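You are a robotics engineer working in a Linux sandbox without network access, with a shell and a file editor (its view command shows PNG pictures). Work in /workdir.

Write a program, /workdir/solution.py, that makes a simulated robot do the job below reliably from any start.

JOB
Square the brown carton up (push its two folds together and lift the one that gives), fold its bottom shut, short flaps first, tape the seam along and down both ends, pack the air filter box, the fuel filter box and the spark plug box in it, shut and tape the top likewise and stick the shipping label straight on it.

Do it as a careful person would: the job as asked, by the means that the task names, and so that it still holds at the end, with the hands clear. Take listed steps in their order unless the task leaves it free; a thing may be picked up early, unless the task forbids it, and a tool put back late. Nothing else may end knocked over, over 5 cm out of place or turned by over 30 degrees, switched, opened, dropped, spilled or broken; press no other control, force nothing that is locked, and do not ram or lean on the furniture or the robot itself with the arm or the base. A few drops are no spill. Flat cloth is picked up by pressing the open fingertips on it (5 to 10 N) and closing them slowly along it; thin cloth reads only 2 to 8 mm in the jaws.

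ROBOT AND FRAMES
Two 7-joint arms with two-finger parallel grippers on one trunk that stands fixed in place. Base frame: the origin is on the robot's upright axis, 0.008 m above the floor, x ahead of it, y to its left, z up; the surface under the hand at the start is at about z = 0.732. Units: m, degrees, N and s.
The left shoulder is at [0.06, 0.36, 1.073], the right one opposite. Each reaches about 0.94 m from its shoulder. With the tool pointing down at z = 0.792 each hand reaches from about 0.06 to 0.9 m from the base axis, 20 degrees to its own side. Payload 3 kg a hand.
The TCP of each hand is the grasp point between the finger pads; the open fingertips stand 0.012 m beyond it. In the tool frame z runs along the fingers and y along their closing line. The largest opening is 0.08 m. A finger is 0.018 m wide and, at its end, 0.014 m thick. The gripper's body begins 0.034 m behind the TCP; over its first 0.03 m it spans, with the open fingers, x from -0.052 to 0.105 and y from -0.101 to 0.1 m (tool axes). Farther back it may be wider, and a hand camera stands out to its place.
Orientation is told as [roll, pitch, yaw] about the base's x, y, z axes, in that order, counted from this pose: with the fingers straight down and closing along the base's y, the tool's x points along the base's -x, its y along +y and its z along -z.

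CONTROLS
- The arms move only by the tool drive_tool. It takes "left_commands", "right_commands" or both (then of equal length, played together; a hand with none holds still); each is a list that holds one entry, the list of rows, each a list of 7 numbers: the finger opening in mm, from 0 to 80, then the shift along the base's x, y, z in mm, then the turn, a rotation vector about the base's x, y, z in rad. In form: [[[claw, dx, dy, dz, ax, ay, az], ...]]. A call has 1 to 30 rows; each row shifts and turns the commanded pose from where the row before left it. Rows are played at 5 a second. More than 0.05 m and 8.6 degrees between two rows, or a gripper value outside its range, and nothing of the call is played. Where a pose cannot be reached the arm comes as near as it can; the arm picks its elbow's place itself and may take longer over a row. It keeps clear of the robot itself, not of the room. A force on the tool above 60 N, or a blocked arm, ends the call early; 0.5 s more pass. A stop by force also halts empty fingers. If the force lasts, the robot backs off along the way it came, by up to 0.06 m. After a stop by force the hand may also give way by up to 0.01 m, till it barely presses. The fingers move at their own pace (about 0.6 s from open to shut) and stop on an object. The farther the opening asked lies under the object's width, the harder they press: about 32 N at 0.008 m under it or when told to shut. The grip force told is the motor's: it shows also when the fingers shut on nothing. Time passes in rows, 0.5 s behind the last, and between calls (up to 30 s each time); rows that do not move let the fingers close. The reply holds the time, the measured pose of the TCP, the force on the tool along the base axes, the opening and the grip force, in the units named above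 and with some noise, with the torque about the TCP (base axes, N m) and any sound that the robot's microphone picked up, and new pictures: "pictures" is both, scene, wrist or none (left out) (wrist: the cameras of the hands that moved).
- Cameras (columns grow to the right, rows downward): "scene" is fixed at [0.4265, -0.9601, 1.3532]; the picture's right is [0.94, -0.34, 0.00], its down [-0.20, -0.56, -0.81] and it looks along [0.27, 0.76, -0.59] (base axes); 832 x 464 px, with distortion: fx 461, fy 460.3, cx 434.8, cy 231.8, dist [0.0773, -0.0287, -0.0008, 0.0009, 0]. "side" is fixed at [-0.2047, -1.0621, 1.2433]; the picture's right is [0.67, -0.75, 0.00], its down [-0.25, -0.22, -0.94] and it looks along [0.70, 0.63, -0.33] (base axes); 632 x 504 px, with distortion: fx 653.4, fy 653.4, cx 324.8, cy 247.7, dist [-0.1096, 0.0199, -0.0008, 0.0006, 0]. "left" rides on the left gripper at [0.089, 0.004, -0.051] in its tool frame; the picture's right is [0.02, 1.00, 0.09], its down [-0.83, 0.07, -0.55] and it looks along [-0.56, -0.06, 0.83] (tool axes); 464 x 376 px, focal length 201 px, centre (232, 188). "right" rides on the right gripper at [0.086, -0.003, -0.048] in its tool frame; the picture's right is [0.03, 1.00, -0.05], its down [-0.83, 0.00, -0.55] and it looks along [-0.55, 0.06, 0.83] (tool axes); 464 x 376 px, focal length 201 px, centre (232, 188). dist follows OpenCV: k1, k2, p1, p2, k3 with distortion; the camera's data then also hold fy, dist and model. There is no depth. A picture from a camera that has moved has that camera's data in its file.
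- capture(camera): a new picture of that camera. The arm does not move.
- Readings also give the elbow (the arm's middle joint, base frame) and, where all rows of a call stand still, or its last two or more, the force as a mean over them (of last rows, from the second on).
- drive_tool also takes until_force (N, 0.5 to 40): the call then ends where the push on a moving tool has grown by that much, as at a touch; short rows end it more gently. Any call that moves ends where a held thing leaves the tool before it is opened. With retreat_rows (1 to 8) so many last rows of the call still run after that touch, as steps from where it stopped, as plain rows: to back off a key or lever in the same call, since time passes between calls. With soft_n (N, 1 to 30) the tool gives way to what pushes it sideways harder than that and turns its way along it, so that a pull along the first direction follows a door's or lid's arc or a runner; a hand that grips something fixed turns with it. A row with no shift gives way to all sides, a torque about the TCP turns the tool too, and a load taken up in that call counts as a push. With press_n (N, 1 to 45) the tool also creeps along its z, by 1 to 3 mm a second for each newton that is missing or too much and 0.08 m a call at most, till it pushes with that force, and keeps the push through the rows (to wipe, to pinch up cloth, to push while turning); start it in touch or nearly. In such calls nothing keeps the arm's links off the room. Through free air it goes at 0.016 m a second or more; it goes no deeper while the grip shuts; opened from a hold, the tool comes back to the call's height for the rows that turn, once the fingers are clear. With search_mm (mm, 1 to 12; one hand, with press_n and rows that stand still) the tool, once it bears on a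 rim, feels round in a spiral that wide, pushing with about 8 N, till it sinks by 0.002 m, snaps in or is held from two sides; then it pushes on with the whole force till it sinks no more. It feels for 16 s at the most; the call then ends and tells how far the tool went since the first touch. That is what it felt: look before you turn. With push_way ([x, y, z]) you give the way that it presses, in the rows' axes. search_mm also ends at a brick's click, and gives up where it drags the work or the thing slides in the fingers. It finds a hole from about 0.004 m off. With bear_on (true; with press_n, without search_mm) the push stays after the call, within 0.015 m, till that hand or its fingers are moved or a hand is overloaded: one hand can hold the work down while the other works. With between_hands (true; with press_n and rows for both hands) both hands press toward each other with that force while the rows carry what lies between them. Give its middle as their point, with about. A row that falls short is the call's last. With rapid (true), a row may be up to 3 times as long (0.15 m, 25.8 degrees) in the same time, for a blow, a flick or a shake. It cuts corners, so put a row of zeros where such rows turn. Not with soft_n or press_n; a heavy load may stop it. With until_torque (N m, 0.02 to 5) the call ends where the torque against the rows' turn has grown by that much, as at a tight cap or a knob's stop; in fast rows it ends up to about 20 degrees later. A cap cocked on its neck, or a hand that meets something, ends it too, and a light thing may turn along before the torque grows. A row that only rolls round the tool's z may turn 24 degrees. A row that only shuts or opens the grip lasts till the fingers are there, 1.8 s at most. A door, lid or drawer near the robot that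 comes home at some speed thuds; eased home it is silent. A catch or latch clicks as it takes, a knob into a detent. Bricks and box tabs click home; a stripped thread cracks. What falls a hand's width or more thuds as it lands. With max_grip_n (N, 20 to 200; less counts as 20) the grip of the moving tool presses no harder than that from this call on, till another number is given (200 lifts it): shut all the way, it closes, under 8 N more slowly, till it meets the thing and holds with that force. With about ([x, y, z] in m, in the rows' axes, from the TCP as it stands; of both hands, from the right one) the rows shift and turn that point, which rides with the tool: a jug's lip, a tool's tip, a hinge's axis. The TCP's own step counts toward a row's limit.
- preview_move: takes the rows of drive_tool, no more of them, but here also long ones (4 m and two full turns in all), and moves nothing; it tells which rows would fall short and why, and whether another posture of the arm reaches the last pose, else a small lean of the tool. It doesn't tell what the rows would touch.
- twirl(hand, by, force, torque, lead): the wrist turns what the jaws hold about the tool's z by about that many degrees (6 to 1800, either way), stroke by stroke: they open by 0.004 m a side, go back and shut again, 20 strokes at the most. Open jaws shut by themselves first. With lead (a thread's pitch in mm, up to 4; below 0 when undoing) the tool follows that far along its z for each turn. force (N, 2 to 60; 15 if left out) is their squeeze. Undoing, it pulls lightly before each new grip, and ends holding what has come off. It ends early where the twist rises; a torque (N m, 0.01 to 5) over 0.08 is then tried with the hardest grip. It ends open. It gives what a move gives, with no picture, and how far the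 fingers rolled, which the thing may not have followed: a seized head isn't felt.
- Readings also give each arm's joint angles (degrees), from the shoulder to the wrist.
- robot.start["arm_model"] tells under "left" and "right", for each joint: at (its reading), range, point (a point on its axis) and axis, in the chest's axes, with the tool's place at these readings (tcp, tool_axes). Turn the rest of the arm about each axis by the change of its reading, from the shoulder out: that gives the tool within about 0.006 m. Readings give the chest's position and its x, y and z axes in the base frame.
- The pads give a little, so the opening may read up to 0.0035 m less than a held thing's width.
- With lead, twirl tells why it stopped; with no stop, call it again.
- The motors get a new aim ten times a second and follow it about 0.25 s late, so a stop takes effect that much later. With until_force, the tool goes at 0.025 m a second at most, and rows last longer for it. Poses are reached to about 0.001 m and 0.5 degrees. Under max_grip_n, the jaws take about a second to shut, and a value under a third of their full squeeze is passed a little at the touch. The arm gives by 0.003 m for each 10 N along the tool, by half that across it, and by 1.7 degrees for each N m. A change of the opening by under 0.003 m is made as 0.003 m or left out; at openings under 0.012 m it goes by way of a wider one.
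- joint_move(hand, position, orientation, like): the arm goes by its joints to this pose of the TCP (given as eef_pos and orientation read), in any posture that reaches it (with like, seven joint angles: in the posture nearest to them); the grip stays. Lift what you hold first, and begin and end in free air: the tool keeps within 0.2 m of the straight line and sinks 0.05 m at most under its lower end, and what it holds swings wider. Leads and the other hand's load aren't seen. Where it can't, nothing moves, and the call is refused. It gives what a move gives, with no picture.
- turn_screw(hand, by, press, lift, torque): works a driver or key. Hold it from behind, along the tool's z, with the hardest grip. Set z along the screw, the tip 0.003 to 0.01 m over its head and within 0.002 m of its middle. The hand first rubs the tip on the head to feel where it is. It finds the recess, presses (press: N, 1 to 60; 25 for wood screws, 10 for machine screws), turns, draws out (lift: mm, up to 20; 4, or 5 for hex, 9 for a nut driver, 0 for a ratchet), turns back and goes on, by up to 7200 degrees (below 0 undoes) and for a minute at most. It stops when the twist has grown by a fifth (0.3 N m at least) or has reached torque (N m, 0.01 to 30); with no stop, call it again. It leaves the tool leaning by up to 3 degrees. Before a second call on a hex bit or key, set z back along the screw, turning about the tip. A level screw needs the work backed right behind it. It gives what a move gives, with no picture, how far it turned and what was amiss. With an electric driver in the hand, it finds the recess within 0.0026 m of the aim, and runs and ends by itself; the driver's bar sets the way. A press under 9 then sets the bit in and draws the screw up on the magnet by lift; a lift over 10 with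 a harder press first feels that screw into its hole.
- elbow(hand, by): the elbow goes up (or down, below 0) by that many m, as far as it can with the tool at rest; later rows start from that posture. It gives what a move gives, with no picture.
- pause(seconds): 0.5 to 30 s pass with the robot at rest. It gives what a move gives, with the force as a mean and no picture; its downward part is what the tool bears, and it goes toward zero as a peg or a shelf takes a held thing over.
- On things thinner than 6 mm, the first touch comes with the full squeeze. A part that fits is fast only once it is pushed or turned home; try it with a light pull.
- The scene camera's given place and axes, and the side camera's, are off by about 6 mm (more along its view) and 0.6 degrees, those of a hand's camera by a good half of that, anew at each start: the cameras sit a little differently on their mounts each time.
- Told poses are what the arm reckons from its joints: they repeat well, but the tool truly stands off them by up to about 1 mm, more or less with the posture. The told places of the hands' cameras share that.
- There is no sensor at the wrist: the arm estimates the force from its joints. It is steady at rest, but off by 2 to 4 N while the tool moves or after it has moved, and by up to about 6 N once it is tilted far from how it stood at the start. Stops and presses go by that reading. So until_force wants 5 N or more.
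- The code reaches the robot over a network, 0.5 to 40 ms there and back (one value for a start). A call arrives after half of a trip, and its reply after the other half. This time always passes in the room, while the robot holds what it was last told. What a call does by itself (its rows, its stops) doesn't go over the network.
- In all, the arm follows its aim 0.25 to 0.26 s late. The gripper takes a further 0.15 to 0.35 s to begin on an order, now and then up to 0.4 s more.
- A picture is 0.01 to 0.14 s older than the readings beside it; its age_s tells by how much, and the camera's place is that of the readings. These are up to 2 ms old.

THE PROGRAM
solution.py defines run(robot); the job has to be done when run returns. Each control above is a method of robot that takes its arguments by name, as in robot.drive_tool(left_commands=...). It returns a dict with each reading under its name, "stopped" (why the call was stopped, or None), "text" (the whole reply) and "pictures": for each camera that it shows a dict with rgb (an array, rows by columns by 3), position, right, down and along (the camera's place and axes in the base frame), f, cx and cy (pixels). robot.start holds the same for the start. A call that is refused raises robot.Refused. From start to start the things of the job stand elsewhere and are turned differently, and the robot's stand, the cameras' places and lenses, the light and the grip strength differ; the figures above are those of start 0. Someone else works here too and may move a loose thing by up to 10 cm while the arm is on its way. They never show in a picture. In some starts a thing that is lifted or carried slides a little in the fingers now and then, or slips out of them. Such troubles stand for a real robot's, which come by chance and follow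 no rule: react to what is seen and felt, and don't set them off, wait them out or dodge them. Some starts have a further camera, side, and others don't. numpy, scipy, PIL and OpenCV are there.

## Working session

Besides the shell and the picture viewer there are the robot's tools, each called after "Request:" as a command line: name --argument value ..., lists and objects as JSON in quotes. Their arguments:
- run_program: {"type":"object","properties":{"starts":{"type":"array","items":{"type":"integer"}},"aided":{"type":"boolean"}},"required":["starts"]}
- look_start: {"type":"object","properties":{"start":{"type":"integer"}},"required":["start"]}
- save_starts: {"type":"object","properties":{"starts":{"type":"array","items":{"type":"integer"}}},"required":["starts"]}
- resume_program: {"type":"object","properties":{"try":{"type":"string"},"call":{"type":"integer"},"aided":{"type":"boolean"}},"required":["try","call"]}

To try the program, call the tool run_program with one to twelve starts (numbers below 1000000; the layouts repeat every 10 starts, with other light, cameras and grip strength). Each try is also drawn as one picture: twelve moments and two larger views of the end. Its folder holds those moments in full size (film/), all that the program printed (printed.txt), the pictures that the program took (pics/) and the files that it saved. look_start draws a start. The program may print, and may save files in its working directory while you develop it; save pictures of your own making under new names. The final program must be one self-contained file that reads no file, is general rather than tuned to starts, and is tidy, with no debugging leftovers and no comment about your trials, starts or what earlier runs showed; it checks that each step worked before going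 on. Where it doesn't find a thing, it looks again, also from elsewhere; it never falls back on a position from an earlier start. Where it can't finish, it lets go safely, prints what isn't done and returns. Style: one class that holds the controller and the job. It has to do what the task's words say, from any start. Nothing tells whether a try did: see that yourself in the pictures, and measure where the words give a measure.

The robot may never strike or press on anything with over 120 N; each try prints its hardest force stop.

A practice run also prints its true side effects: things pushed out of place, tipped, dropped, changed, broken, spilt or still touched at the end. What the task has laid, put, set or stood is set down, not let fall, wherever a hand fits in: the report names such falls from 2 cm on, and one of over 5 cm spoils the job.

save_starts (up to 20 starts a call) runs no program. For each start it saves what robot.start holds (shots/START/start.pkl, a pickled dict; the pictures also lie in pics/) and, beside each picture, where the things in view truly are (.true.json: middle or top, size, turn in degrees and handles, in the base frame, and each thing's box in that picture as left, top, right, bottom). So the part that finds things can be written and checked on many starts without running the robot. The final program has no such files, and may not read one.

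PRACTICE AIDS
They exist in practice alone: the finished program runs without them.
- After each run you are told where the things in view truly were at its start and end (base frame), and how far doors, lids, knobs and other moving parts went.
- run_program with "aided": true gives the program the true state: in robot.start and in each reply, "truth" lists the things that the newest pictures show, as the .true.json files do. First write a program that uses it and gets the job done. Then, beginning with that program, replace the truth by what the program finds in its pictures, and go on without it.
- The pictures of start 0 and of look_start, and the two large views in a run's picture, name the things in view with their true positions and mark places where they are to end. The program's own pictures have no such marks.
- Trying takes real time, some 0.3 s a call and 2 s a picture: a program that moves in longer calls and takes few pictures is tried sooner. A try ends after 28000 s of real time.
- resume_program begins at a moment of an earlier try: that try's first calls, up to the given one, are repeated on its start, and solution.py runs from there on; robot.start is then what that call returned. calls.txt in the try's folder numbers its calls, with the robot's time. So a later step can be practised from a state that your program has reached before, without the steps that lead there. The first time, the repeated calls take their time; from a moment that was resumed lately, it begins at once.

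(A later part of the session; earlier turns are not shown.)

```bash
cd /workdir && cat src/b_paths.py; sed -n 1,40p src/c_vision.py
```

```text
# ---------------------------------------------------------------- hand poses
# They are told in the carton's frame: on the table under its middle, x along its length and z up.
# While it lies crosswise x points to the robot's right; once it stands lengthwise, away from the robot.

def at_fold(side, lean, x, z):
    """The fingertips' inner edge at a fold of the flat carton."""
    axes = aim(-cos(lean) * Z - side * sin(lean) * X, side * X)
    return x * X + z * Z - axes @ [-TIP_HALF, 0, TIP], axes, 50


def at_lifted_fold(angle, inward, down, lean=0):
    return at_fold(1, lean, LENGTH / 2 + WIDTH * cos(angle) - inward, CARD + WIDTH * sin(angle) - down)


def raising_paths(start):
    """Both folds are pushed together and the right one is lifted from an angle till the walls stand upright."""
    edge = -LENGTH / 2
    left = [at_fold(-1, 9, edge - 0.006, 0.0045), at_fold(-1, 9, edge + 0.003, 0.0035)]
    if start < 6:
        fold = LENGTH / 2 + WIDTH
        left.append(at_fold(-1, 9, edge + 0.008, 0.0035))
        right = [at_fold(1, 15, fold + 0.006, 0.007), at_fold(1, 15, fold - 0.003, 0.007), at_fold(1, 15, fold - 0.008, 0.013)]
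    else:
        right = [at_lifted_fold(start, inward, 0.003, np.clip(25 - start / 2, 0, 15)) for inward in (-0.01, 0.003)]
    for angle in (6, 9, 12, 16, *range(20, 91, 5)):
        if angle > start:
            left.append(at_fold(-1, 9 if angle <= 20 else 15, edge + np.interp(angle, (20, 25, 66, 90), (6, 3, 3, -23)) / 1000, 0.0035))
            right.append(at_lifted_fold(angle, np.interp(angle, (20, 25, 50, 55), (7, 4, 4, 2)) / 1000,
                                        np.interp(angle, (20, 55), (0.002, 0.007)), np.clip(25 - angle / 2, 0, 15)))
    return {'left': left, 'right': right}


def clamping_paths(axis, half, stages, slope=9):
    """The hands face each other along an axis that points to the right one. Stages: (middle, roll, gap)."""
    paths = {}
    for hand in HANDS:
        out = -SIDE[hand] * axis
        paths[hand] = []
        for middle, roll, gap in stages:
            axes = turn(axis, roll) @ aim(-cos(slope) * out - sin(slope) * Z, Z)
            paths[hand].append((middle + out * (half + gap) - axes @ [TIP_HALF, 0, TIP], axes, 60))
    return paths


def pinching_paths(middle, angles, rise, opening):
    """Each hand has the free edge of a long flap between its fingers. The flaps stand upright or are bent outward."""
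    paths = {}
    for hand, angle, lean in zip(('right', 'left'), angles, (-5, 20)):
        out = SIDE[hand] * Y
        span = cos(angle) * Z - sin(angle) * out
        x, lean, camera = (-SIDE[hand] * 0.07, lean, -SIDE[hand]) if max(angles) > -30 else (-0.03, 20, -1)
        edge = x * X + SIDE_WALL * out + (middle + LONG_CREASE) * Z + (FLAP - 0.012 + rise) * span
        paths[hand] = [(edge, aim(sin(lean) * X - cos(lean) * span, camera * X), opening)]
    return paths


def long_flap_paths(middle, stages):
    """The inner fingertips at (outward, up, lean) from the creases of the long flaps."""
    paths = {hand: [] for hand in HANDS}
    for hand, (outward, up, lean) in itertools.product(HANDS, stages):
        out = SIDE[hand] * Y
        axes = aim(-cos(lean) * Z - sin(lean) * out, -X)
        tip = out * (SIDE_WALL + outward) + (middle + LONG_CREASE + up) * Z
        paths[hand].append((tip - TIP * axes[:, 2] + 0.04 * (cos(lean) * out - sin(lean) * Z), axes, 80))
    return paths


def pulling_out(angle, radius=0.05):
    return radius * sin(angle) - CARD / 2 * cos(angle), radius * cos(angle) + CARD / 2 * sin(angle), 20


def pushing_in(angle):
    lean = np.interp(angle, (20, 70), (45, 28))
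    behind = TIP_THICK if angle < 90 - lean else 0
    radius = np.interp(angle, (-20, 10), (0.052, 0.04)) + behind
    return (CARD / 2 * cos(angle) - radius * sin(angle) + behind * cos(lean),
            CARD / 2 * sin(angle) + radius * cos(angle) - behind * sin(lean), lean)


def short_flap_paths(middle, stages):
    """Both fingertips of each hand on a short flap. Stages: (its angle, distance from its crease, gap)."""
    paths = {hand: [] for hand in HANDS}
    for (hand, leans), (angle, radius, gap) in itertools.product((('left', (25, 35, 20)), ('right', (-8, 5, 10))), stages):
        out, lean = -SIDE[hand] * X, np.interp(angle, (0, 100, 160), leans)
        axes = aim(-cos(lean) * Z - sin(lean) * out, out)
        along, off = cos(angle) * Z - sin(angle) * out, cos(angle) * out + sin(angle) * Z
        touch = END_WALL * out + (middle + SHORT_CREASE) * Z + radius * along + (CARD / 2 + gap) * off
        edge = TIP_HALF * np.clip((angle + lean - 90) / 15, -1, 1)
        paths[hand].append((touch - axes @ [edge, 0, TIP], axes, 30))
    return paths


def on_lid(middle, x, y, rise, lean=0, opening=80):
    """The fingertips on the shut flaps; a leaning hand comes from the left."""
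    axes = aim(-cos(lean) * Z - sin(lean) * Y, -Y if lean else -X)
    return np.array([x, y, middle + LID + TIP * cos(lean) + TIP_HALF * sin(lean) + rise]), axes, opening


def gun_at(middle, x, rise, slope):
    """The gun's pose with its roller at x and so far over the lid, its handle sloping up toward the robot."""
    ahead = cos(slope) * X - sin(slope) * Z
    axes = aim(-Y, ahead)
    return x * X + (middle + LID + rise) * Z - axes @ GUN_ROLLER, axes


def gun_lying(height, slope, roll=0):
    """The gun's pose, from the table under the handle's middle."""
    axes = turn(Y, -slope) @ turn(X, roll)
    return height * Z - GUN_HEIGHT * axes[:, 2], axes


def gun_grip(lean=8, tilt=0, way=-1):
    """The tool's pose on the handle, in the gun's frame; near the head its weight turns it least in the fingers."""
    return 0.052 * X + GUN_HEIGHT * Z, turn(X, tilt) @ aim(sin(lean) * X - cos(lean) * Z, way * X), 60 - abs(tilt) / 2


def flipping_path(end=-0.04, length=0.292):
    """The upturned gun is lifted by its handle's end till it hangs, swung through under the hand, and laid on its other side."""
    stages = [(0, GUN_STANCES[UPSIDE_DOWN][0], 8), *[(0, length + 0.03, lean) for lean in (8, 75, 0)]]
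    stages += [(length * sin(angle), length * cos(angle), 0) for angle in np.linspace(0, 84, 8)]
    return [((end + x) * X + z * Z, gun_grip(lean)[1], 0) for x, z, lean in stages]


def box_grip(size, way, lean=27):
    """The tool's pose on a box, in the frame at the middle of its base; the camera is toward way * x."""
    along, depth = 0.016 * (lean == 27), 0.012 if lean < 40 else 0.004
    return (way * min(along, size[0] / 2 - 0.014) * X + max(size[2] - depth, 0.024) * Z,
            aim(way * sin(lean) * X - cos(lean) * Z, way * X), min(1000 * size[1] + 22, 80))


def pressing(point, yaw, lean, opening):
    """The fingertips' lower edge on a point."""
    axes = turn(Z, yaw) @ aim(sin(lean) * X - cos(lean) * Z, X)
    return point - axes @ [-TIP_HALF * np.sign(lean), 0, TIP], axes, opening


def box_presses(box, way):
    """The ways to draw a box along by its top, as (hand, waypoint, reluctance); it is pressed toward its rear, lest it roll."""
    x, y, z = box[2]
    return [(hand, pressing(np.array([end * (x - 0.014), -way[1] * (y - 0.01), 2 * z]), yaw, lean, 0), lean / 100 + abs(end) / 5)
            for hand in HANDS for end in (0, -1, 1) for yaw in range(0, 360, 15) for lean in (0, 20, 32)]


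def box_pushes(box, way, opening=0):
    """The ways to push a box from behind, square to one of its sides: with both fingers, or with one of the open jaws round it."""
    if np.abs(way).max() < 0.99:
        return []
    rear, height, jaws = ((box[0] - way * box[2]) * LEVEL, turn(Z, heading(way))), 2 * box[2][2], 2 * np.abs(way) @ box[2] + 0.024
    pushes = [(pressing(-0.021 * X + (height / 2 - 0.003) * Z, yaw, lean, opening), lean / 100)
              for yaw in range(0, 360, 180 if opening else 15) for lean in (0, 20, 32, 42)]
    for tilt in (0, np.degrees(np.arctan2(height - 0.015, jaws + TIP_THICK))) if jaws < 0.08 else ():
        pushes += [(within((-0.011 * X + (height - 0.012) * Z, turn(Z, skew) @ turn(Y, tilt)), pressing(jaws / 2 * X, yaw, lean, 1000 * jaws)),
                    (lean + tilt + abs(skew)) / 100) for skew in (-15, 0, 15) for yaw in (-90, 90) for lean in (0, 20, 32, 42)]
    return [(hand, within(rear, push), reluctance) for hand in HANDS for push, reluctance in pushes]


def gun_presses(stance):
    """The ways to draw the gun along: by its roll, or else by its handle."""
    roll = within(gun_lying(*GUN_STANCES[stance]), (GUN_ROLL, np.eye(3)))[0] + (0.054 if stance % 2 else GUN_HEIGHT) * Z
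    handle = -0.03 * X + (GUN_STANCES[stance][0] + 0.005) * Z
    return [('right', pressing(top, yaw, lean, opening), lean / 100 + reluctance) for top, opening, reluctance in ((roll, 20, 0), (handle, 0, 1))
            for yaw in range(0, 360, 15) for lean in (0, 20, 32)]


def settled(grip, tilt=0):
    """A grip once the thing has turned square to the jaws, and with the hand tilted from there."""
    closing = grip[1][:, 1] * np.sign(grip[1][1, 1])
    return grip[0], turn(X, tilt) @ Rotation.from_quat([*np.cross(closing, Y), 1 + closing[1]]).as_matrix() @ grip[1], grip[2]


def label_grip(x, rise, pitch, opening, way):
    """The tool points along x and down, and its fingers close on the label's faces."""
    return x * X + rise * Z, aim(cos(pitch) * X - sin(pitch) * Z, way * Y), opening


def peeling_path(way):
    """In the label's frame: one finger goes under its free end, and it is lifted off its feeder."""
    edge = -LABEL[0] / 2
    return [label_grip(edge + x, FEEDER[2] + rise, 32, opening, way)
            for x, rise, opening in ((-0.03, 0.08, 46), (-0.02, 0.02, 46), (0.01, 0.02, 46), (0.01, 0.02, 0), (0.015, 0.06, 0), (0.015, 0.13, 0))]


def laying_path(way):
    """From the label's place on the lid: its hanging end comes down first and is laid flat."""
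    return [label_grip(x, rise, 40, 0, way) for x, rise in ((-0.018, 0.13), (-0.018, 0.08), (-0.037, 0.055), (-0.047, 0.035))]


def pinning_grips(hand):
    """From the label's place on the lid: the ways to set the shut fingertips on its far end, from the hand's own side."""
    return [(hand, pressing(0.04 * X, -SIDE[hand] * yaw, lean, 0), lean / 200) for yaw in range(60, 181, 15) for lean in (0, 20, 32)]


def packing_poses(name, hand, base):
    """The poses of a box on its way down, for a hand that has its camera toward the box's x.

    The boxes lie crosswise and keep clear of the short flaps' swing: the slim one beside a stack of the others.
    """
    if name == 'spark plug box':
        stages = [(0.103 * sin(tilt), base + 0.03 + tilt / 1200, tilt) for tilt in range(0, -29, -7)]
    else:
        stages = [(0.008, base + rise, 0) for rise in (0.04, 0)]
    return [(x * X + z * Z, turn(Y, -tilt) @ turn(Z, -90 * SIDE[hand])) for x, z, tilt in [(0, 0.18, 0), *stages]]


def joined(*many):
    return {hand: [point for paths in many for point in paths.get(hand, ())] for hand in HANDS}


# ---------------------------------------------------------------- shapes, as lists of boxes

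def level_frame(x, y, yaw, z):
    return np.array([x, y, z]), joint_turn(np.radians(yaw), 2)


def place_of(frame):
    return np.r_[frame[0][:2], heading(frame[1][:, 0])]


def carton_tube(angle, upper, lower):
    """Walls and flaps round the z axis. The flaps' angles go: long at -y, short at +x, long at +y, short at -x."""
    ahead = np.array([cos(angle), sin(angle), 0])
    corner, panels = -LENGTH / 2 * X - WIDTH / 2 * ahead, []
    for i, (along, size) in enumerate(((X, LENGTH), (ahead, WIDTH), (-X, LENGTH), (-ahead, WIDTH))):
        out, crease = np.array([along[1], -along[0], 0]), SHORT_CREASE if i % 2 else LONG_CREASE
        middle = corner + size / 2 * along + CARD / 2 * out
        panels.append((middle, np.array([along, out, Z]).T, np.array([size / 2, CARD / 2, crease])))
        for up, folded in ((Z, upper[i]), (-Z, lower[i])):
            span, face = cos(folded) * up - sin(folded) * out, cos(folded) * out + sin(folded) * up
            panels.append((middle + crease * up + FLAP / 2 * span, np.array([along, face, span]).T,
                           np.array([size / 2 - 0.003 * (i % 2), CARD / 2, FLAP / 2])))
        corner = corner + size * along
    return panels


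def lying_carton(angle):
    frame = WIDTH / 2 * (cos(angle) * X + sin(angle) * Z) + CARD * Z, turn(X, 90)
    return [within(frame, panel) for panel in carton_tube(angle, [0] * 4, [0] * 4)]


def standing_carton(middle, angle, flaps):
    """The height of its middle tells how it stands: on its open top flaps, on its far end or on its bottom."""
    frame = middle * Z, turn(Y, 90 * (middle == ON_END))
    return [within(frame, panel) for panel in carton_tube(angle, flaps, [90 * (middle == LID)] * 4)]


def block(size, x=0.0, y=0.0, base=0.0):
```

```bash
cd /workdir && cat src/d_control.py src/e_seeing.py
```

```text
class CartonPacker:
    """The controller and the job. A step that fails raises RuntimeError."""

    def __init__(self, robot):
        self.robot = robot
        self.reading = robot.start
        self.heard = ''
        self.aimed = {hand: (*self.pose(hand), 80) for hand in HANDS}
        self.mount = {hand: within(inverse(self.pose(hand)), camera_pose(robot.start['pictures'][hand])) for hand in HANDS}
        self.camera_error = {hand: np.zeros(6) for hand in HANDS}
        self.balance = {}
        self.held = {}
        self.table = 0.74
        self.table_edges = []
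        self.frames, self.boxes, self.homes = {}, {}, {}
        self.forms = {'carton': [FLAT_ANGLE], 'gun': [], 'feeder': [], 'label': [], 'board': [], **{name: [1] for name in GOODS}}
        self.stances = dict.fromkeys(self.forms, 0)
        self.middle = 0
        self.flaws = []
        self.clinging = set()
        self.squaring_place = self.work_place = self.gun_rest = self.swept = None

    # ------------------------------------------------------------ readings

    def call(self, control, **arguments):
        try:
            reply = getattr(self.robot, control)(**arguments)
        except self.robot.Refused as refusal:
            raise RuntimeError(f'{control} was refused: {refusal}') from None
        if 'left_eef_pos' in reply:
            self.reading = reply
        self.heard += ' '.join(line for line in reply['text'].splitlines() if 'heard' in line)
        return reply

    def pose(self, hand):
        turned = Rotation.from_euler('xyz', self.reading[hand + '_orientation'], degrees=True)
        return np.array(self.reading[hand + '_eef_pos']), turned.as_matrix() @ TOOL_DOWN

    def joints(self, hand):
        return np.radians(self.reading[hand + '_joint angles'])

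    def force(self, hand):
        return np.array(self.reading[hand + '_ft_force'])

    def squeeze(self, hand):
        return self.reading[hand + '_grasp_force']

    def gap(self, hand):
        return self.reading[hand + '_finger_gap']

    # ------------------------------------------------------------ motion

    def move(self, paths, step=0.04, swing=8.0, hold=0, slack=0.014, **options):
        """Takes the hands through their waypoints together. Returns whether a guard stopped them."""
        rows = {hand: [] for hand in paths}
        aimed = dict(self.aimed)
        for i in range(max(map(len, paths.values()))):
            goals = {hand: path[min(i, len(path) - 1)] for hand, path in paths.items()}
            legs = {hand: (goal[0] - aimed[hand][0], rotvec(goal[1] @ aimed[hand][1].T)) for hand, goal in goals.items()}
            count = int(np.ceil(max(max(np.linalg.norm(shift) / step, np.degrees(np.linalg.norm(spin)) / swing, 1)
                                    for shift, spin in legs.values()) - 1e-6))
            for hand, (shift, spin) in legs.items():
                aimed[hand] = (*goals[hand], aimed[hand][2])[:3]
                rows[hand] += [np.r_[aimed[hand][2], shift * 1000 / count, spin / count].tolist()] * count
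        for hand in paths:
            rows[hand] += [[float(aimed[hand][2])] + [0.0] * 6] * hold
        self.aimed = aimed
        for first in range(0, len(rows[hand]), 30):
            reply = self.call('drive_tool', **{h + '_commands': [rows[h][first:first + 30]] for h in paths}, **options)
            why = reply['stopped']
            for hand in HANDS:
                if why or hand + ' hand out of reach' in reply['text']:
                    self.aimed = {**self.aimed, hand: (*self.pose(hand), aimed[hand][2])}
            if why and 'left the tool' in why or not self.still_holds():
                self.lose_load()
                raise RuntimeError('it slipped out of the fingers')
            if why and 'until_force' in options and 'limit' not in why:
                return True
            if why:
                raise RuntimeError(why.split(' (the readings')[0])
        for hand in paths:
            if apart(self.aimed[hand], aimed[hand]) > slack:
                raise RuntimeError(f'the {hand} hand fell short of its aim')
        return False

    def still_holds(self):
        """Whether the fingers feel what they were holding; a grip that reads slack is read once more."""
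        if any(self.squeeze(hand) < 0.4 for hand in self.held):
            self.call('pause', seconds=1)
        return all(self.squeeze(hand) >= 0.4 for hand in self.held)

    def lose_load(self):
        """What was held is taken to lie under the hand until it is found again."""
        for hand, (name, grip) in self.held.items():
            self.note(name, self.resting(name, place_of(within(self.pose(hand), inverse(grip)))))
        self.held = {}

    def nudge(self, hand, by, **options):
        return self.move({hand: [shifted(self.aimed[hand], by)]}, **options)

    def grip(self, hand, opening, force=200):
        self.move({hand: [opened(self.aimed[hand], opening)]}, hold=2, max_grip_n=force)

    def obstacles(self, *left_out):
        return [box for name, boxes in self.boxes.items() if name not in left_out for box in boxes]

    def arm(self, hand, joints):
        """The spheres of an arm with what it holds, for each row of joints. The gun is given room to sag in the fingers."""
        load = ()
        if hand in self.held:
            name, grip = self.held[hand]
            load = np.vstack([filled(within(inverse(grip), box)) for box in self.model(name, self.forms[name])[2]])
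            if name == 'gun':
                load = np.vstack([load, placed_spheres((0 * X, turn(grip[1][1], 11)), load)])
        return arm_spheres(hand, joints, self.aimed[hand][2], load)

    def arm_now(self, hand):
        return self.arm(hand, self.joints(hand)[None])[0]

    def route(self, hand, path):
        """The lowest way to the start of a path that is clear, or else the clearest, and its distance from the other arm."""
        now, other = self.joints(hand), self.arm_now(OTHER[hand])
        obstacles = self.obstacles(*[name for name, _ in self.held.values()])
        wound = (now[6] - np.clip(now[6], JOINT_LOW[6] + 0.6, JOINT_HIGH[6] - 0.6)) * (hand not in self.held)
        start = within(self.aimed[hand], (0 * X, joint_turn(SIDE[hand] * wound, 2), self.aimed[hand][2]))

        def way(leave, arrive):
            up, over = raised(hand, start, leave), raised(hand, path[0], arrive)
            begin = now if leave <= self.aimed[hand][0][2] else first_posture(hand, [up], now, other, 10)
            joints = np.linspace(begin, first_posture(hand, [over] + path, now, other), 25)
            spheres, (places, axes) = self.arm(hand, joints), arm_frames(hand, joints)[1]
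            if hand in self.held:
                sag = (np.linspace(up[0], over[0], 25) - places) * Z
                places, spheres[..., :3] = places + sag, spheres[..., :3] + sag[:, None]
            distance = separation(np.vstack([*spheres, spheres[-1] + np.r_[path[0][0] - over[0], 0]]), other)
            room = min(clearance(spheres, obstacles), (spheres[..., 2] - spheres[..., 3]).min() - self.table + 0.01)
            return min(room, 0.025) + min(distance, 0.025), distance, up, list(zip(places, axes))[3:-1:3] + [over], joints[-1]

        levels, ways = self.table + np.r_[0, np.arange(0.12, 0.5, 0.04)], []
        for level in levels:
            ways.append(way(level, level))
            if ways[-1][0] == 0.05:
                break
        top = np.argmax([merit for merit, *_ in ways])
        lower = (way(*ends) for low in levels[:top] for ends in ((levels[top], low), (low, levels[top])) if hand in self.held)
        return next((choice for choice in lower if choice[0] >= ways[top][0]), ways[top])[1:]

    def travel(self, hand, path, beside=False):
        """Goes through free air to the start of a path. The other arm makes way, unless it is at work."""
        path = [(*path[i], self.aimed[hand][2])[:3] for i in np.unique(np.linspace(0, len(path) - 1, 5).astype(int))]
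        distance, up, across, posture = self.route(hand, path)
        joints, strain = easiest(hand, path)
        ahead = self.arm(hand, joints[np.isfinite(strain)]).reshape(-1, 4)
        for aside in () if beside or OTHER[hand] in self.held else (0.42, 0.7):
            if distance < 0.05 or len(ahead) and separation(ahead, self.arm_now(OTHER[hand])) < 0.05:
                self.retire(OTHER[hand], aside)
                distance, up, across, posture = self.route(hand, path)
        if up[0][2] > self.aimed[hand][0][2] + 0.001:
            self.move({hand: [up]}, slack=0.06)
        if hand in self.held or apart(up, across[-1]) < 0.05 or not self.swing_to(hand, across[-1], posture):
            if distance < 0:
                raise RuntimeError('the arms are in each other\'s way')
            between = [within_reach(hand, pose) for pose in across[:-1] if apart(up, across[-1]) > 0.05]
            self.move({hand: between + across[-1:]}, step=0.025, slack=0.04)
        if apart(self.aimed[hand], path[0]) > 0.0001 or self.aimed[hand][2] != path[0][2]:
            self.move({hand: [opened(self.aimed[hand], path[0][2]), path[0]]})

    def swing_to(self, hand, pose, posture):
        angles = Rotation.from_matrix(pose[1] @ TOOL_DOWN).as_euler('xyz', degrees=True)
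        try:
            reply = self.call('joint_move', hand=hand, position=pose[0].tolist(), orientation=angles.tolist(),
                              like=np.degrees(posture).tolist())
        except RuntimeError:
            return False
        self.aimed[hand] = opened(self.pose(hand) if reply['stopped'] else pose, self.aimed[hand][2])
        if reply['stopped']:
            raise RuntimeError(reply['stopped'])
        return True

    def travel_both(self, paths):
        self.travel('left', paths['left'])
        self.travel('right', paths['right'], beside=True)
        self.confirm_carton()

    def retire(self, hand, aside=0.42):
        self.travel(hand, [(np.array([0.45, aside * SIDE[hand], 1.04]), TOOL_DOWN, 80)], beside=True)

    # ------------------------------------------------------------ seeing

    def picture(self, hand):
        picture = self.call('capture', camera=hand)['pictures'][hand]
        return self.developed(dict(picture, hand=hand, told=camera_pose(picture), tool=self.pose(hand),
                                   gap=self.gap(hand), other=self.joints(OTHER[hand])))

    def developed(self, view):
        """The view with what is known of its camera's place and colours applied."""
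        hand = view['hand']
        gain, offset = self.balance.get(hand, (1, 0))
        view = dict(view, camera=corrected(view['told'], self.camera_error[hand]), smooth=view['rgb'].astype(np.float32),
                    tones=(tones(view['rgb']) * gain + offset).astype(np.float32))
        return dict(view, free=unhidden(view, arm_spheres(OTHER[hand], view['other'][None])[0]))

    def view_from(self, hand, eye, target, body=None):
        """A view of a target from as near to a place as the arm gets, with the hand on the given side of its camera."""
        home = unit((SHOULDER[hand] - eye) * LEVEL)
        if body is None:
            body = home if unit(target - eye)[2] < -0.9 else (target - eye) * LEVEL
        poses = []
        for place in eye + np.arange(0, 0.4, 0.02)[:, None] * home:
            camera = aim(target - place, np.cross(body, target - place)) @ turn(X, -11)
            poses.append(opened(within((place, camera), inverse(self.mount[hand])), 80))
        joints, strain = easiest(hand, poses)
        tight = np.array([max(0.02 - clearance(spheres, self.obstacles()), 0) for spheres in arm_spheres(hand, joints)])
        self.travel(hand, [poses[np.argmin(strain + (tight / 0.01) ** 2 + 0.15 * np.arange(len(poses)))]])
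        return self.picture(hand)

    def balance_colours(self, views):
        """Scales each camera's tones so that the table and the card read the same in both."""
        places = GRID[(np.abs(GRID[..., 0] - 0.77) < 0.17) & (np.abs(GRID[..., 1] + 0.27) < 0.55)][::5] + self.table * Z
        for hand in HANDS:
            values = np.vstack([sample(tones(view['rgb']), pixels)[sample(view['free'], pixels) > 0.99]
                                for view in views if view['hand'] == hand for pixels in [project(view, places)]])
            table = np.median(values[values[:, 0] < np.percentile(values[:, 0], 45)], axis=0)
            warm = values[values[:, 0] > table[0] + 0.5]
            card = np.median(warm[warm[:, 0] >= np.percentile(warm[:, 0], 25)], axis=0) if len(warm) > 50 else table + 0.95 * X
            gain = np.array([0.95 / (card[0] - table[0])] * 2 + [1])
            middle = np.r_[(table + card)[:2] / 2, table[2]]
            self.balance[hand] = gain, [0.14, 0.06, 0] - gain * middle
        return [self.developed(view) for view in views]

    def find_table_edges(self, views):
        """The front, left and right edges, each as (inward normal, offset)."""
        chart = footprints(views, 'table', [self.table])
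        chart[footprints(views, 'card', [self.table]) > 0] = 0

        def edge(yaw, cells):
            normal = turn(Z, yaw) @ X
            depth = np.round(GRID[cells] @ normal / CELL).astype(int)
            behind = np.cumsum(np.bincount(depth - depth.min(), chart[cells])[::-1])[::-1]
            return behind.max(), yaw, normal, (depth.min() + behind.argmax()) * CELL

        middle = (GRID[..., 0] < 0.85) & (np.abs(GRID[..., 1] + 0.25) < 0.45)
        _, yaw, normal, offset = max((edge(yaw, middle) for yaw in np.arange(-30, 30.1, 0.5)), key=lambda e: e[0])
        strip = np.abs(GRID @ normal - offset - 0.17) < 0.15
        self.table_edges = [(normal, offset), edge(yaw - 90, strip & (GRID[..., 1] > -0.2))[2:],
                            edge(yaw + 90, strip & (GRID[..., 1] < -0.2))[2:]]

    def inset(self, points):
        """How far inside the table's edges the points lie."""
        return np.min([points @ normal - offset for normal, offset in self.table_edges], axis=0)

    def model(self, name, form):
        """The colour of a thing, the parts of it that have that colour, and the room that it takes.

        The form of a box is its scale, that of the carton the angle of its walls and its upper flaps.
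        A thing's stance is 0 while it lies flat; that of a box is 1 on its edge and 2 on its end.
        """
        if name == 'feeder':
            return 'white', [WAITING_LABEL], [WAITING_LABEL, FEEDER_BODY]
        if name == 'label':
            return 'white', [LABEL_SHEET], [HANGING_LABEL]
        if name == 'board':
            return 'pale', [BOARD_FACE], [BOARD_FACE]
        if name == 'gun' and self.stances[name]:
            pose = gun_lying(*GUN_STANCES[self.stances[name]])
            return 'any', *[[within(pose, part) for part in parts] for parts in ([GUN_HANDLE, *GUN_TAPE, *GUN_PLATE], GUN_BODY)]
        if name == 'gun':
            return 'red', GUN_RED_PARTS, GUN_BODY
        if name in GOODS:
            box = block((GOODS[name] * form[0])[[[0, 1, 2], [0, 2, 1], [1, 2, 0]][self.stances[name]]])
            return name, [box], [box]
        panels = standing_carton(self.middle, form[0], form[1:]) if self.middle else lying_carton(form[0])
        return 'card', panels, panels

    def note(self, name, frame, form=None):
        """Keeps a thing's place in mind; what lies in the carton goes along with it."""
        if name == 'carton' and self.middle == LID:
            for inside in [other for other in GOODS if self.in_carton(self.frames[other][0])]:
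                self.note(inside, within(frame, within(inverse(self.frames[name]), self.frames[inside])))
        self.frames[name] = frame
        self.forms[name] = np.array(self.forms[name] if form is None else form, float)
        self.boxes[name] = [within(frame, box) for box in self.model(name, self.forms[name])[2]]

    def search(self, name, views):
        """The rough x, y and yaw of a thing anywhere on the table, and how clearly it shows."""
        on_table = (self.inset(GRID) > -0.02) & (GRID @ self.table_edges[0][0] - self.table_edges[0][1] < 0.7)
        colour, parts, _ = self.model(name, self.forms[name])

        def chart(colour, *heights):
            return footprints(views, colour, self.table + np.array(heights))

        if name == 'feeder':
            white, dark = chart('white', FEEDER[2]), chart('dark', FEEDER[2])
            rim = [block((0.1, 0.016, 0), LABEL_OVERHANG, y) for y in (-0.05, 0.05)]
            return best_place(lambda yaw: on_table * (mean_under(white, stencil(parts, yaw))
                                                      + mean_under(dark, stencil(rim, yaw))) / 2, np.arange(-90, 90, 6))
        if name == 'board':
            pale, table = chart('pale', 0), chart('table', 0)
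            foot, before = ([block((0.02, 0.42, 0), x)] for x in (0.01, -0.01))
            beside = [block((0.02, 0.03, 0), 0.01, y) for y in (-0.23, 0.23)]
            return best_place(lambda yaw: on_table * (2 * mean_under(pale, stencil(foot, yaw)) + sum(
                mean_under(table, stencil(zone, yaw)) for zone in (before, beside))) / 4, np.arange(-45, 46, 2))
        if name == 'gun' and self.stances[name]:
            red, tape = chart('red', parts[0][0][2] + 0.008), chart('tape', 0.056)
            handle, bare_roll = [block((0.12, 0.026, 0))], [block((0.06, 0.025, 0), 0.13, 2.1 * parts[1][0][1])]
            return best_place(lambda yaw: on_table * np.minimum(stands_out(red, handle, yaw), mean_under(tape, stencil(bare_roll, yaw))),
                              np.arange(-180, 180, 5))
        if name == 'gun':
            shows, yaws = chart(colour, 0.048), np.arange(-180, 180, 5)
        else:
            points = np.vstack([corners(box) for box in parts])
            if name == 'carton' and self.middle:
                points = points[points[:, 2] < self.middle + LID]
                points[:, :2] = np.clip(points[:, :2], [-END_WALL, -SIDE_WALL], [END_WALL, SIDE_WALL])
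            shows, yaws = chart(colour, 0.003, points[:, 2].max()), np.arange(-180, 0, 4 if name == 'carton' else 7.5)
            parts = [block(np.ptp(points, axis=0), *(points.min(0) + points.max(0))[:2] / 2)]
        return best_place(lambda yaw: on_table * stands_out(shows, parts, yaw), yaws)

    def in_carton(self, place):
        return self.middle == LID and (np.abs((place[:2] - self.frames['carton'][0][:2]) @ self.frames['carton'][1][:2, :2]) < [END_WALL, SIDE_WALL]).all()

    def resting(self, name, place):
        """The frame of a thing that lies at an x, y and yaw: on the table, on the lid, in the carton or on a box in it."""
        level = self.table
        if name == 'label' and self.in_carton(place):
            level += 2 * LID
        elif name in GOODS and self.in_carton(place):
            under = [box for other in list(GOODS)[:list(GOODS).index(name)] for box in self.boxes[other]
                     if clearance(np.r_[place[:2], box[0][2], 0], [box]) < 0]
            level = max([level + 2 * CARD] + [middle[2] + half[2] for middle, _, half in under])
        return level_frame(*place, level)

    def shape(self, name, values):
        frame = self.resting(name, values[:3])
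        return [within(frame, box) for box in self.model(name, values[3:3 + len(self.forms[name])])[1]]

    def fit(self, name, views, place):
        """The share of a thing's outline that the views show near a place, its stance, and the place and form that fit."""
        form = self.forms[name]
        freedom = [5, 20, 20, 20, 20] if name not in GOODS else [0.002] if name in self.homes else [0.05]
        spread = [0.02, 0.02, 10, *freedom[:len(form)]]
        values, share = fit_outline(views, lambda values: self.shape(name, values), self.model(name, form)[0], [*place, *form], spread)
        if name in GOODS:
            share *= abs(values[3] - 1) < 0.18
        if name == 'gun':
            roll = np.vstack([corners((middle, axes, 0.7 * half)) for middle, axes, half in self.shape(name, values)[1:9]])
            seen, alike = np.sum([[sample(image, project(view, roll)).sum() for image in (view['free'], view['free'] * likeness(view, 'any'))]
                                  for view in views], axis=0)
            share *= 1.25 * (seen > 0) if self.stances[name] else alike > 0.8 * seen
        return share, self.stances[name], values

    def locate(self, name, views):
        """Fits a thing to the views: as it lay last, or else as it shows best. Returns whether it was found."""
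        last, stance = self.frames.get(name), self.stances[name]
        if name in GOODS:
            screens = [box for other in ('carton', 'feeder', *GOODS) if other != name for box in self.boxes.get(other, ())]
            views = [dict(view, screens=screens) for view in views]
        fits = [self.fit(name, views, place_of(last)) if last else (0, stance, None)]
        for self.stances[name] in STANCES.get(name, [0]) if fits[0][0] < 0.8 else ():
            place, score = self.search(name, views)
            if last and name in ('carton', 'label', *GOODS):
                place[2] = wrap(place[2], place_of(last)[2], 180)
            if score > 0.2:
                fits.append(self.fit(name, views, place))
        share, found, values = max(fits, key=lambda fit: fit[0] + 0.05 * (fit is fits[0]) + 0.05 * (fit[1] == stance))
        self.stances[name] = found if share > 0.5 else stance
        if share > 0.5:
            self.note(name, self.resting(name, values[:3]), values[3:])
        return share > 0.5

    def has_moved(self, name, view):
        """Whether a thing between the open fingers shows better some way along its length than where it was."""
        colour, parts, _ = self.model(name, self.forms[name])
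        pixels = np.argwhere(view['free'])[::11, ::-1]
        votes = sample(cv2.morphologyEx(likeness(view, colour), cv2.MORPH_CLOSE, np.ones((9, 9), np.uint8)), pixels) - 0.5
        return abs(max(np.arange(-0.1, 0.101, 0.004), key=lambda x: votes @ covered(
            view, pixels, [within(self.frames[name], shifted(part, x * X)) for part in parts]))) > 0.01

    def check_gun_grip(self, view):
        """Sees how the gun truly lies between the fingers, where it can slide and swing."""
        grip = self.held['right'][1]
        matt = dict(view, tones=cv2.morphologyEx(view['tones'], cv2.MORPH_CLOSE, np.ones((9, 1), np.uint8)))

        def slipped(values):
            return grip[0] + [values[0], 0, values[1]], turn(Y, values[2]) @ grip[1], grip[2]

        def shape(values):
            return [within(within(self.pose('right'), inverse(slipped(values))), part) for part in GUN_TAPE]

        fits = [fit_outline([matt], shape, 'tape', [slide, 0, swing], [0.01, 0.002, 8])
                for slide in (0, -0.015, 0.015, -0.03) for swing in (0, -6, -12, 6)]
        values, share = max(fits, key=lambda fit: fit[1] - 3 * abs(fit[0][0]))
        if share < 0.4:
            raise RuntimeError('the gun does not show in the hand')
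        self.held['right'] = 'gun', slipped(values)
        if apart(slipped(values), gun_grip()) > 0.024:
            raise RuntimeError('the gun has slid in the fingers')

    def overview(self, shift=0.0, ahead=0.2):
        """Views of the whole table from above."""
        eyes = [(hand, np.array([0.7 - abs(shift), y + shift, 1.16]))
                for hand, y in (('right', -0.66), ('left', 0.0), ('left', 0.3), ('right', -0.33))]
        return [self.view_from(hand, eye, eye + ahead * X - Z) for hand, eye in eyes]

    def flanking_views(self, name):
        """A view of a thing's last place from either side."""
        middle = np.mean([box[0] for box in self.boxes[name]], axis=0)
        return [self.view_from(hand, middle + [-0.12, 0.22 * SIDE[hand], 0.25], middle) for hand in HANDS]

    def further_views(self, name):
        """Sets of views for a search: round a thing's last place, into the open carton, and over the whole table."""
        if name in self.frames:
            yield self.flanking_views(name)
        if name in GOODS and self.middle == LID:
            yield [self.view_carton(hand, (-0.02, 0.04 * SIDE[hand], 0.2), -0.1 * Z) for hand in HANDS]
        yield self.overview(0.04, 0.45)
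        yield self.overview(-0.1)

    def find(self, name, views=None):
        if not (views and self.locate(name, views) or any(self.locate(name, more) for more in self.further_views(name))):
            raise RuntimeError(f'the {name} is not to be found')

    def find_all(self, views):
        self.find_table_edges(views)
        for name in THINGS:
            self.find(name, views)

    def confirm_carton(self):
        """Checks from where the hands stand that the carton has not been moved while they were on their way."""
        share, _, values = self.fit('carton', [self.picture(hand) for hand in HANDS], place_of(self.frames['carton']))
        if share < 0.3 or apart(self.resting('carton', values[:3]), self.frames['carton']) > 0.015:
            self.find('carton')
            raise RuntimeError('the carton is not where it was')

    def calibrate_cameras(self):
        """Finds how the cameras truly sit on the hands, from views of the flat carton."""
        frame, views = self.frames['carton'], []
        for hand in HANDS:
            end = frame[0] + frame[1] @ X * (WIDTH / 2 - 0.1 * SIDE[hand])
            for eye, body in (((-0.03, 0, 0.34), (-1, 0.3, 0)), ((-0.08, 0.04, 0.2), (1, 0, 0)), ((-0.02, 0.15, 0.15), (0, -1, 0))):
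                mirror = np.array([1, SIDE[hand], 1])
                views.append(self.view_from(hand, end + eye * mirror, end, body * mirror))

        def camera(view, values):
            return corrected(view['told'], values[4:].reshape(2, 6)[HANDS.index(view['hand'])])

        self.find('carton', views[3:4])
        values, share = fit_outline(views, lambda values: self.shape('carton', values), 'card',
                                       [*place_of(self.frames['carton']), FLAT_ANGLE, *np.zeros(12)],
                                       [0.02, 0.02, 5, 0.5] + ([0.005] * 3 + [0.007] * 3) * 2, (28, 16, 9, 5, 3, 3), camera)
        if share < 0.6:
            raise RuntimeError('the views of the carton do not agree')
        self.camera_error = dict(zip(HANDS, values[4:].reshape(2, 6)))
        self.note('carton', level_frame(*values[:3], self.table), values[3:4])
```

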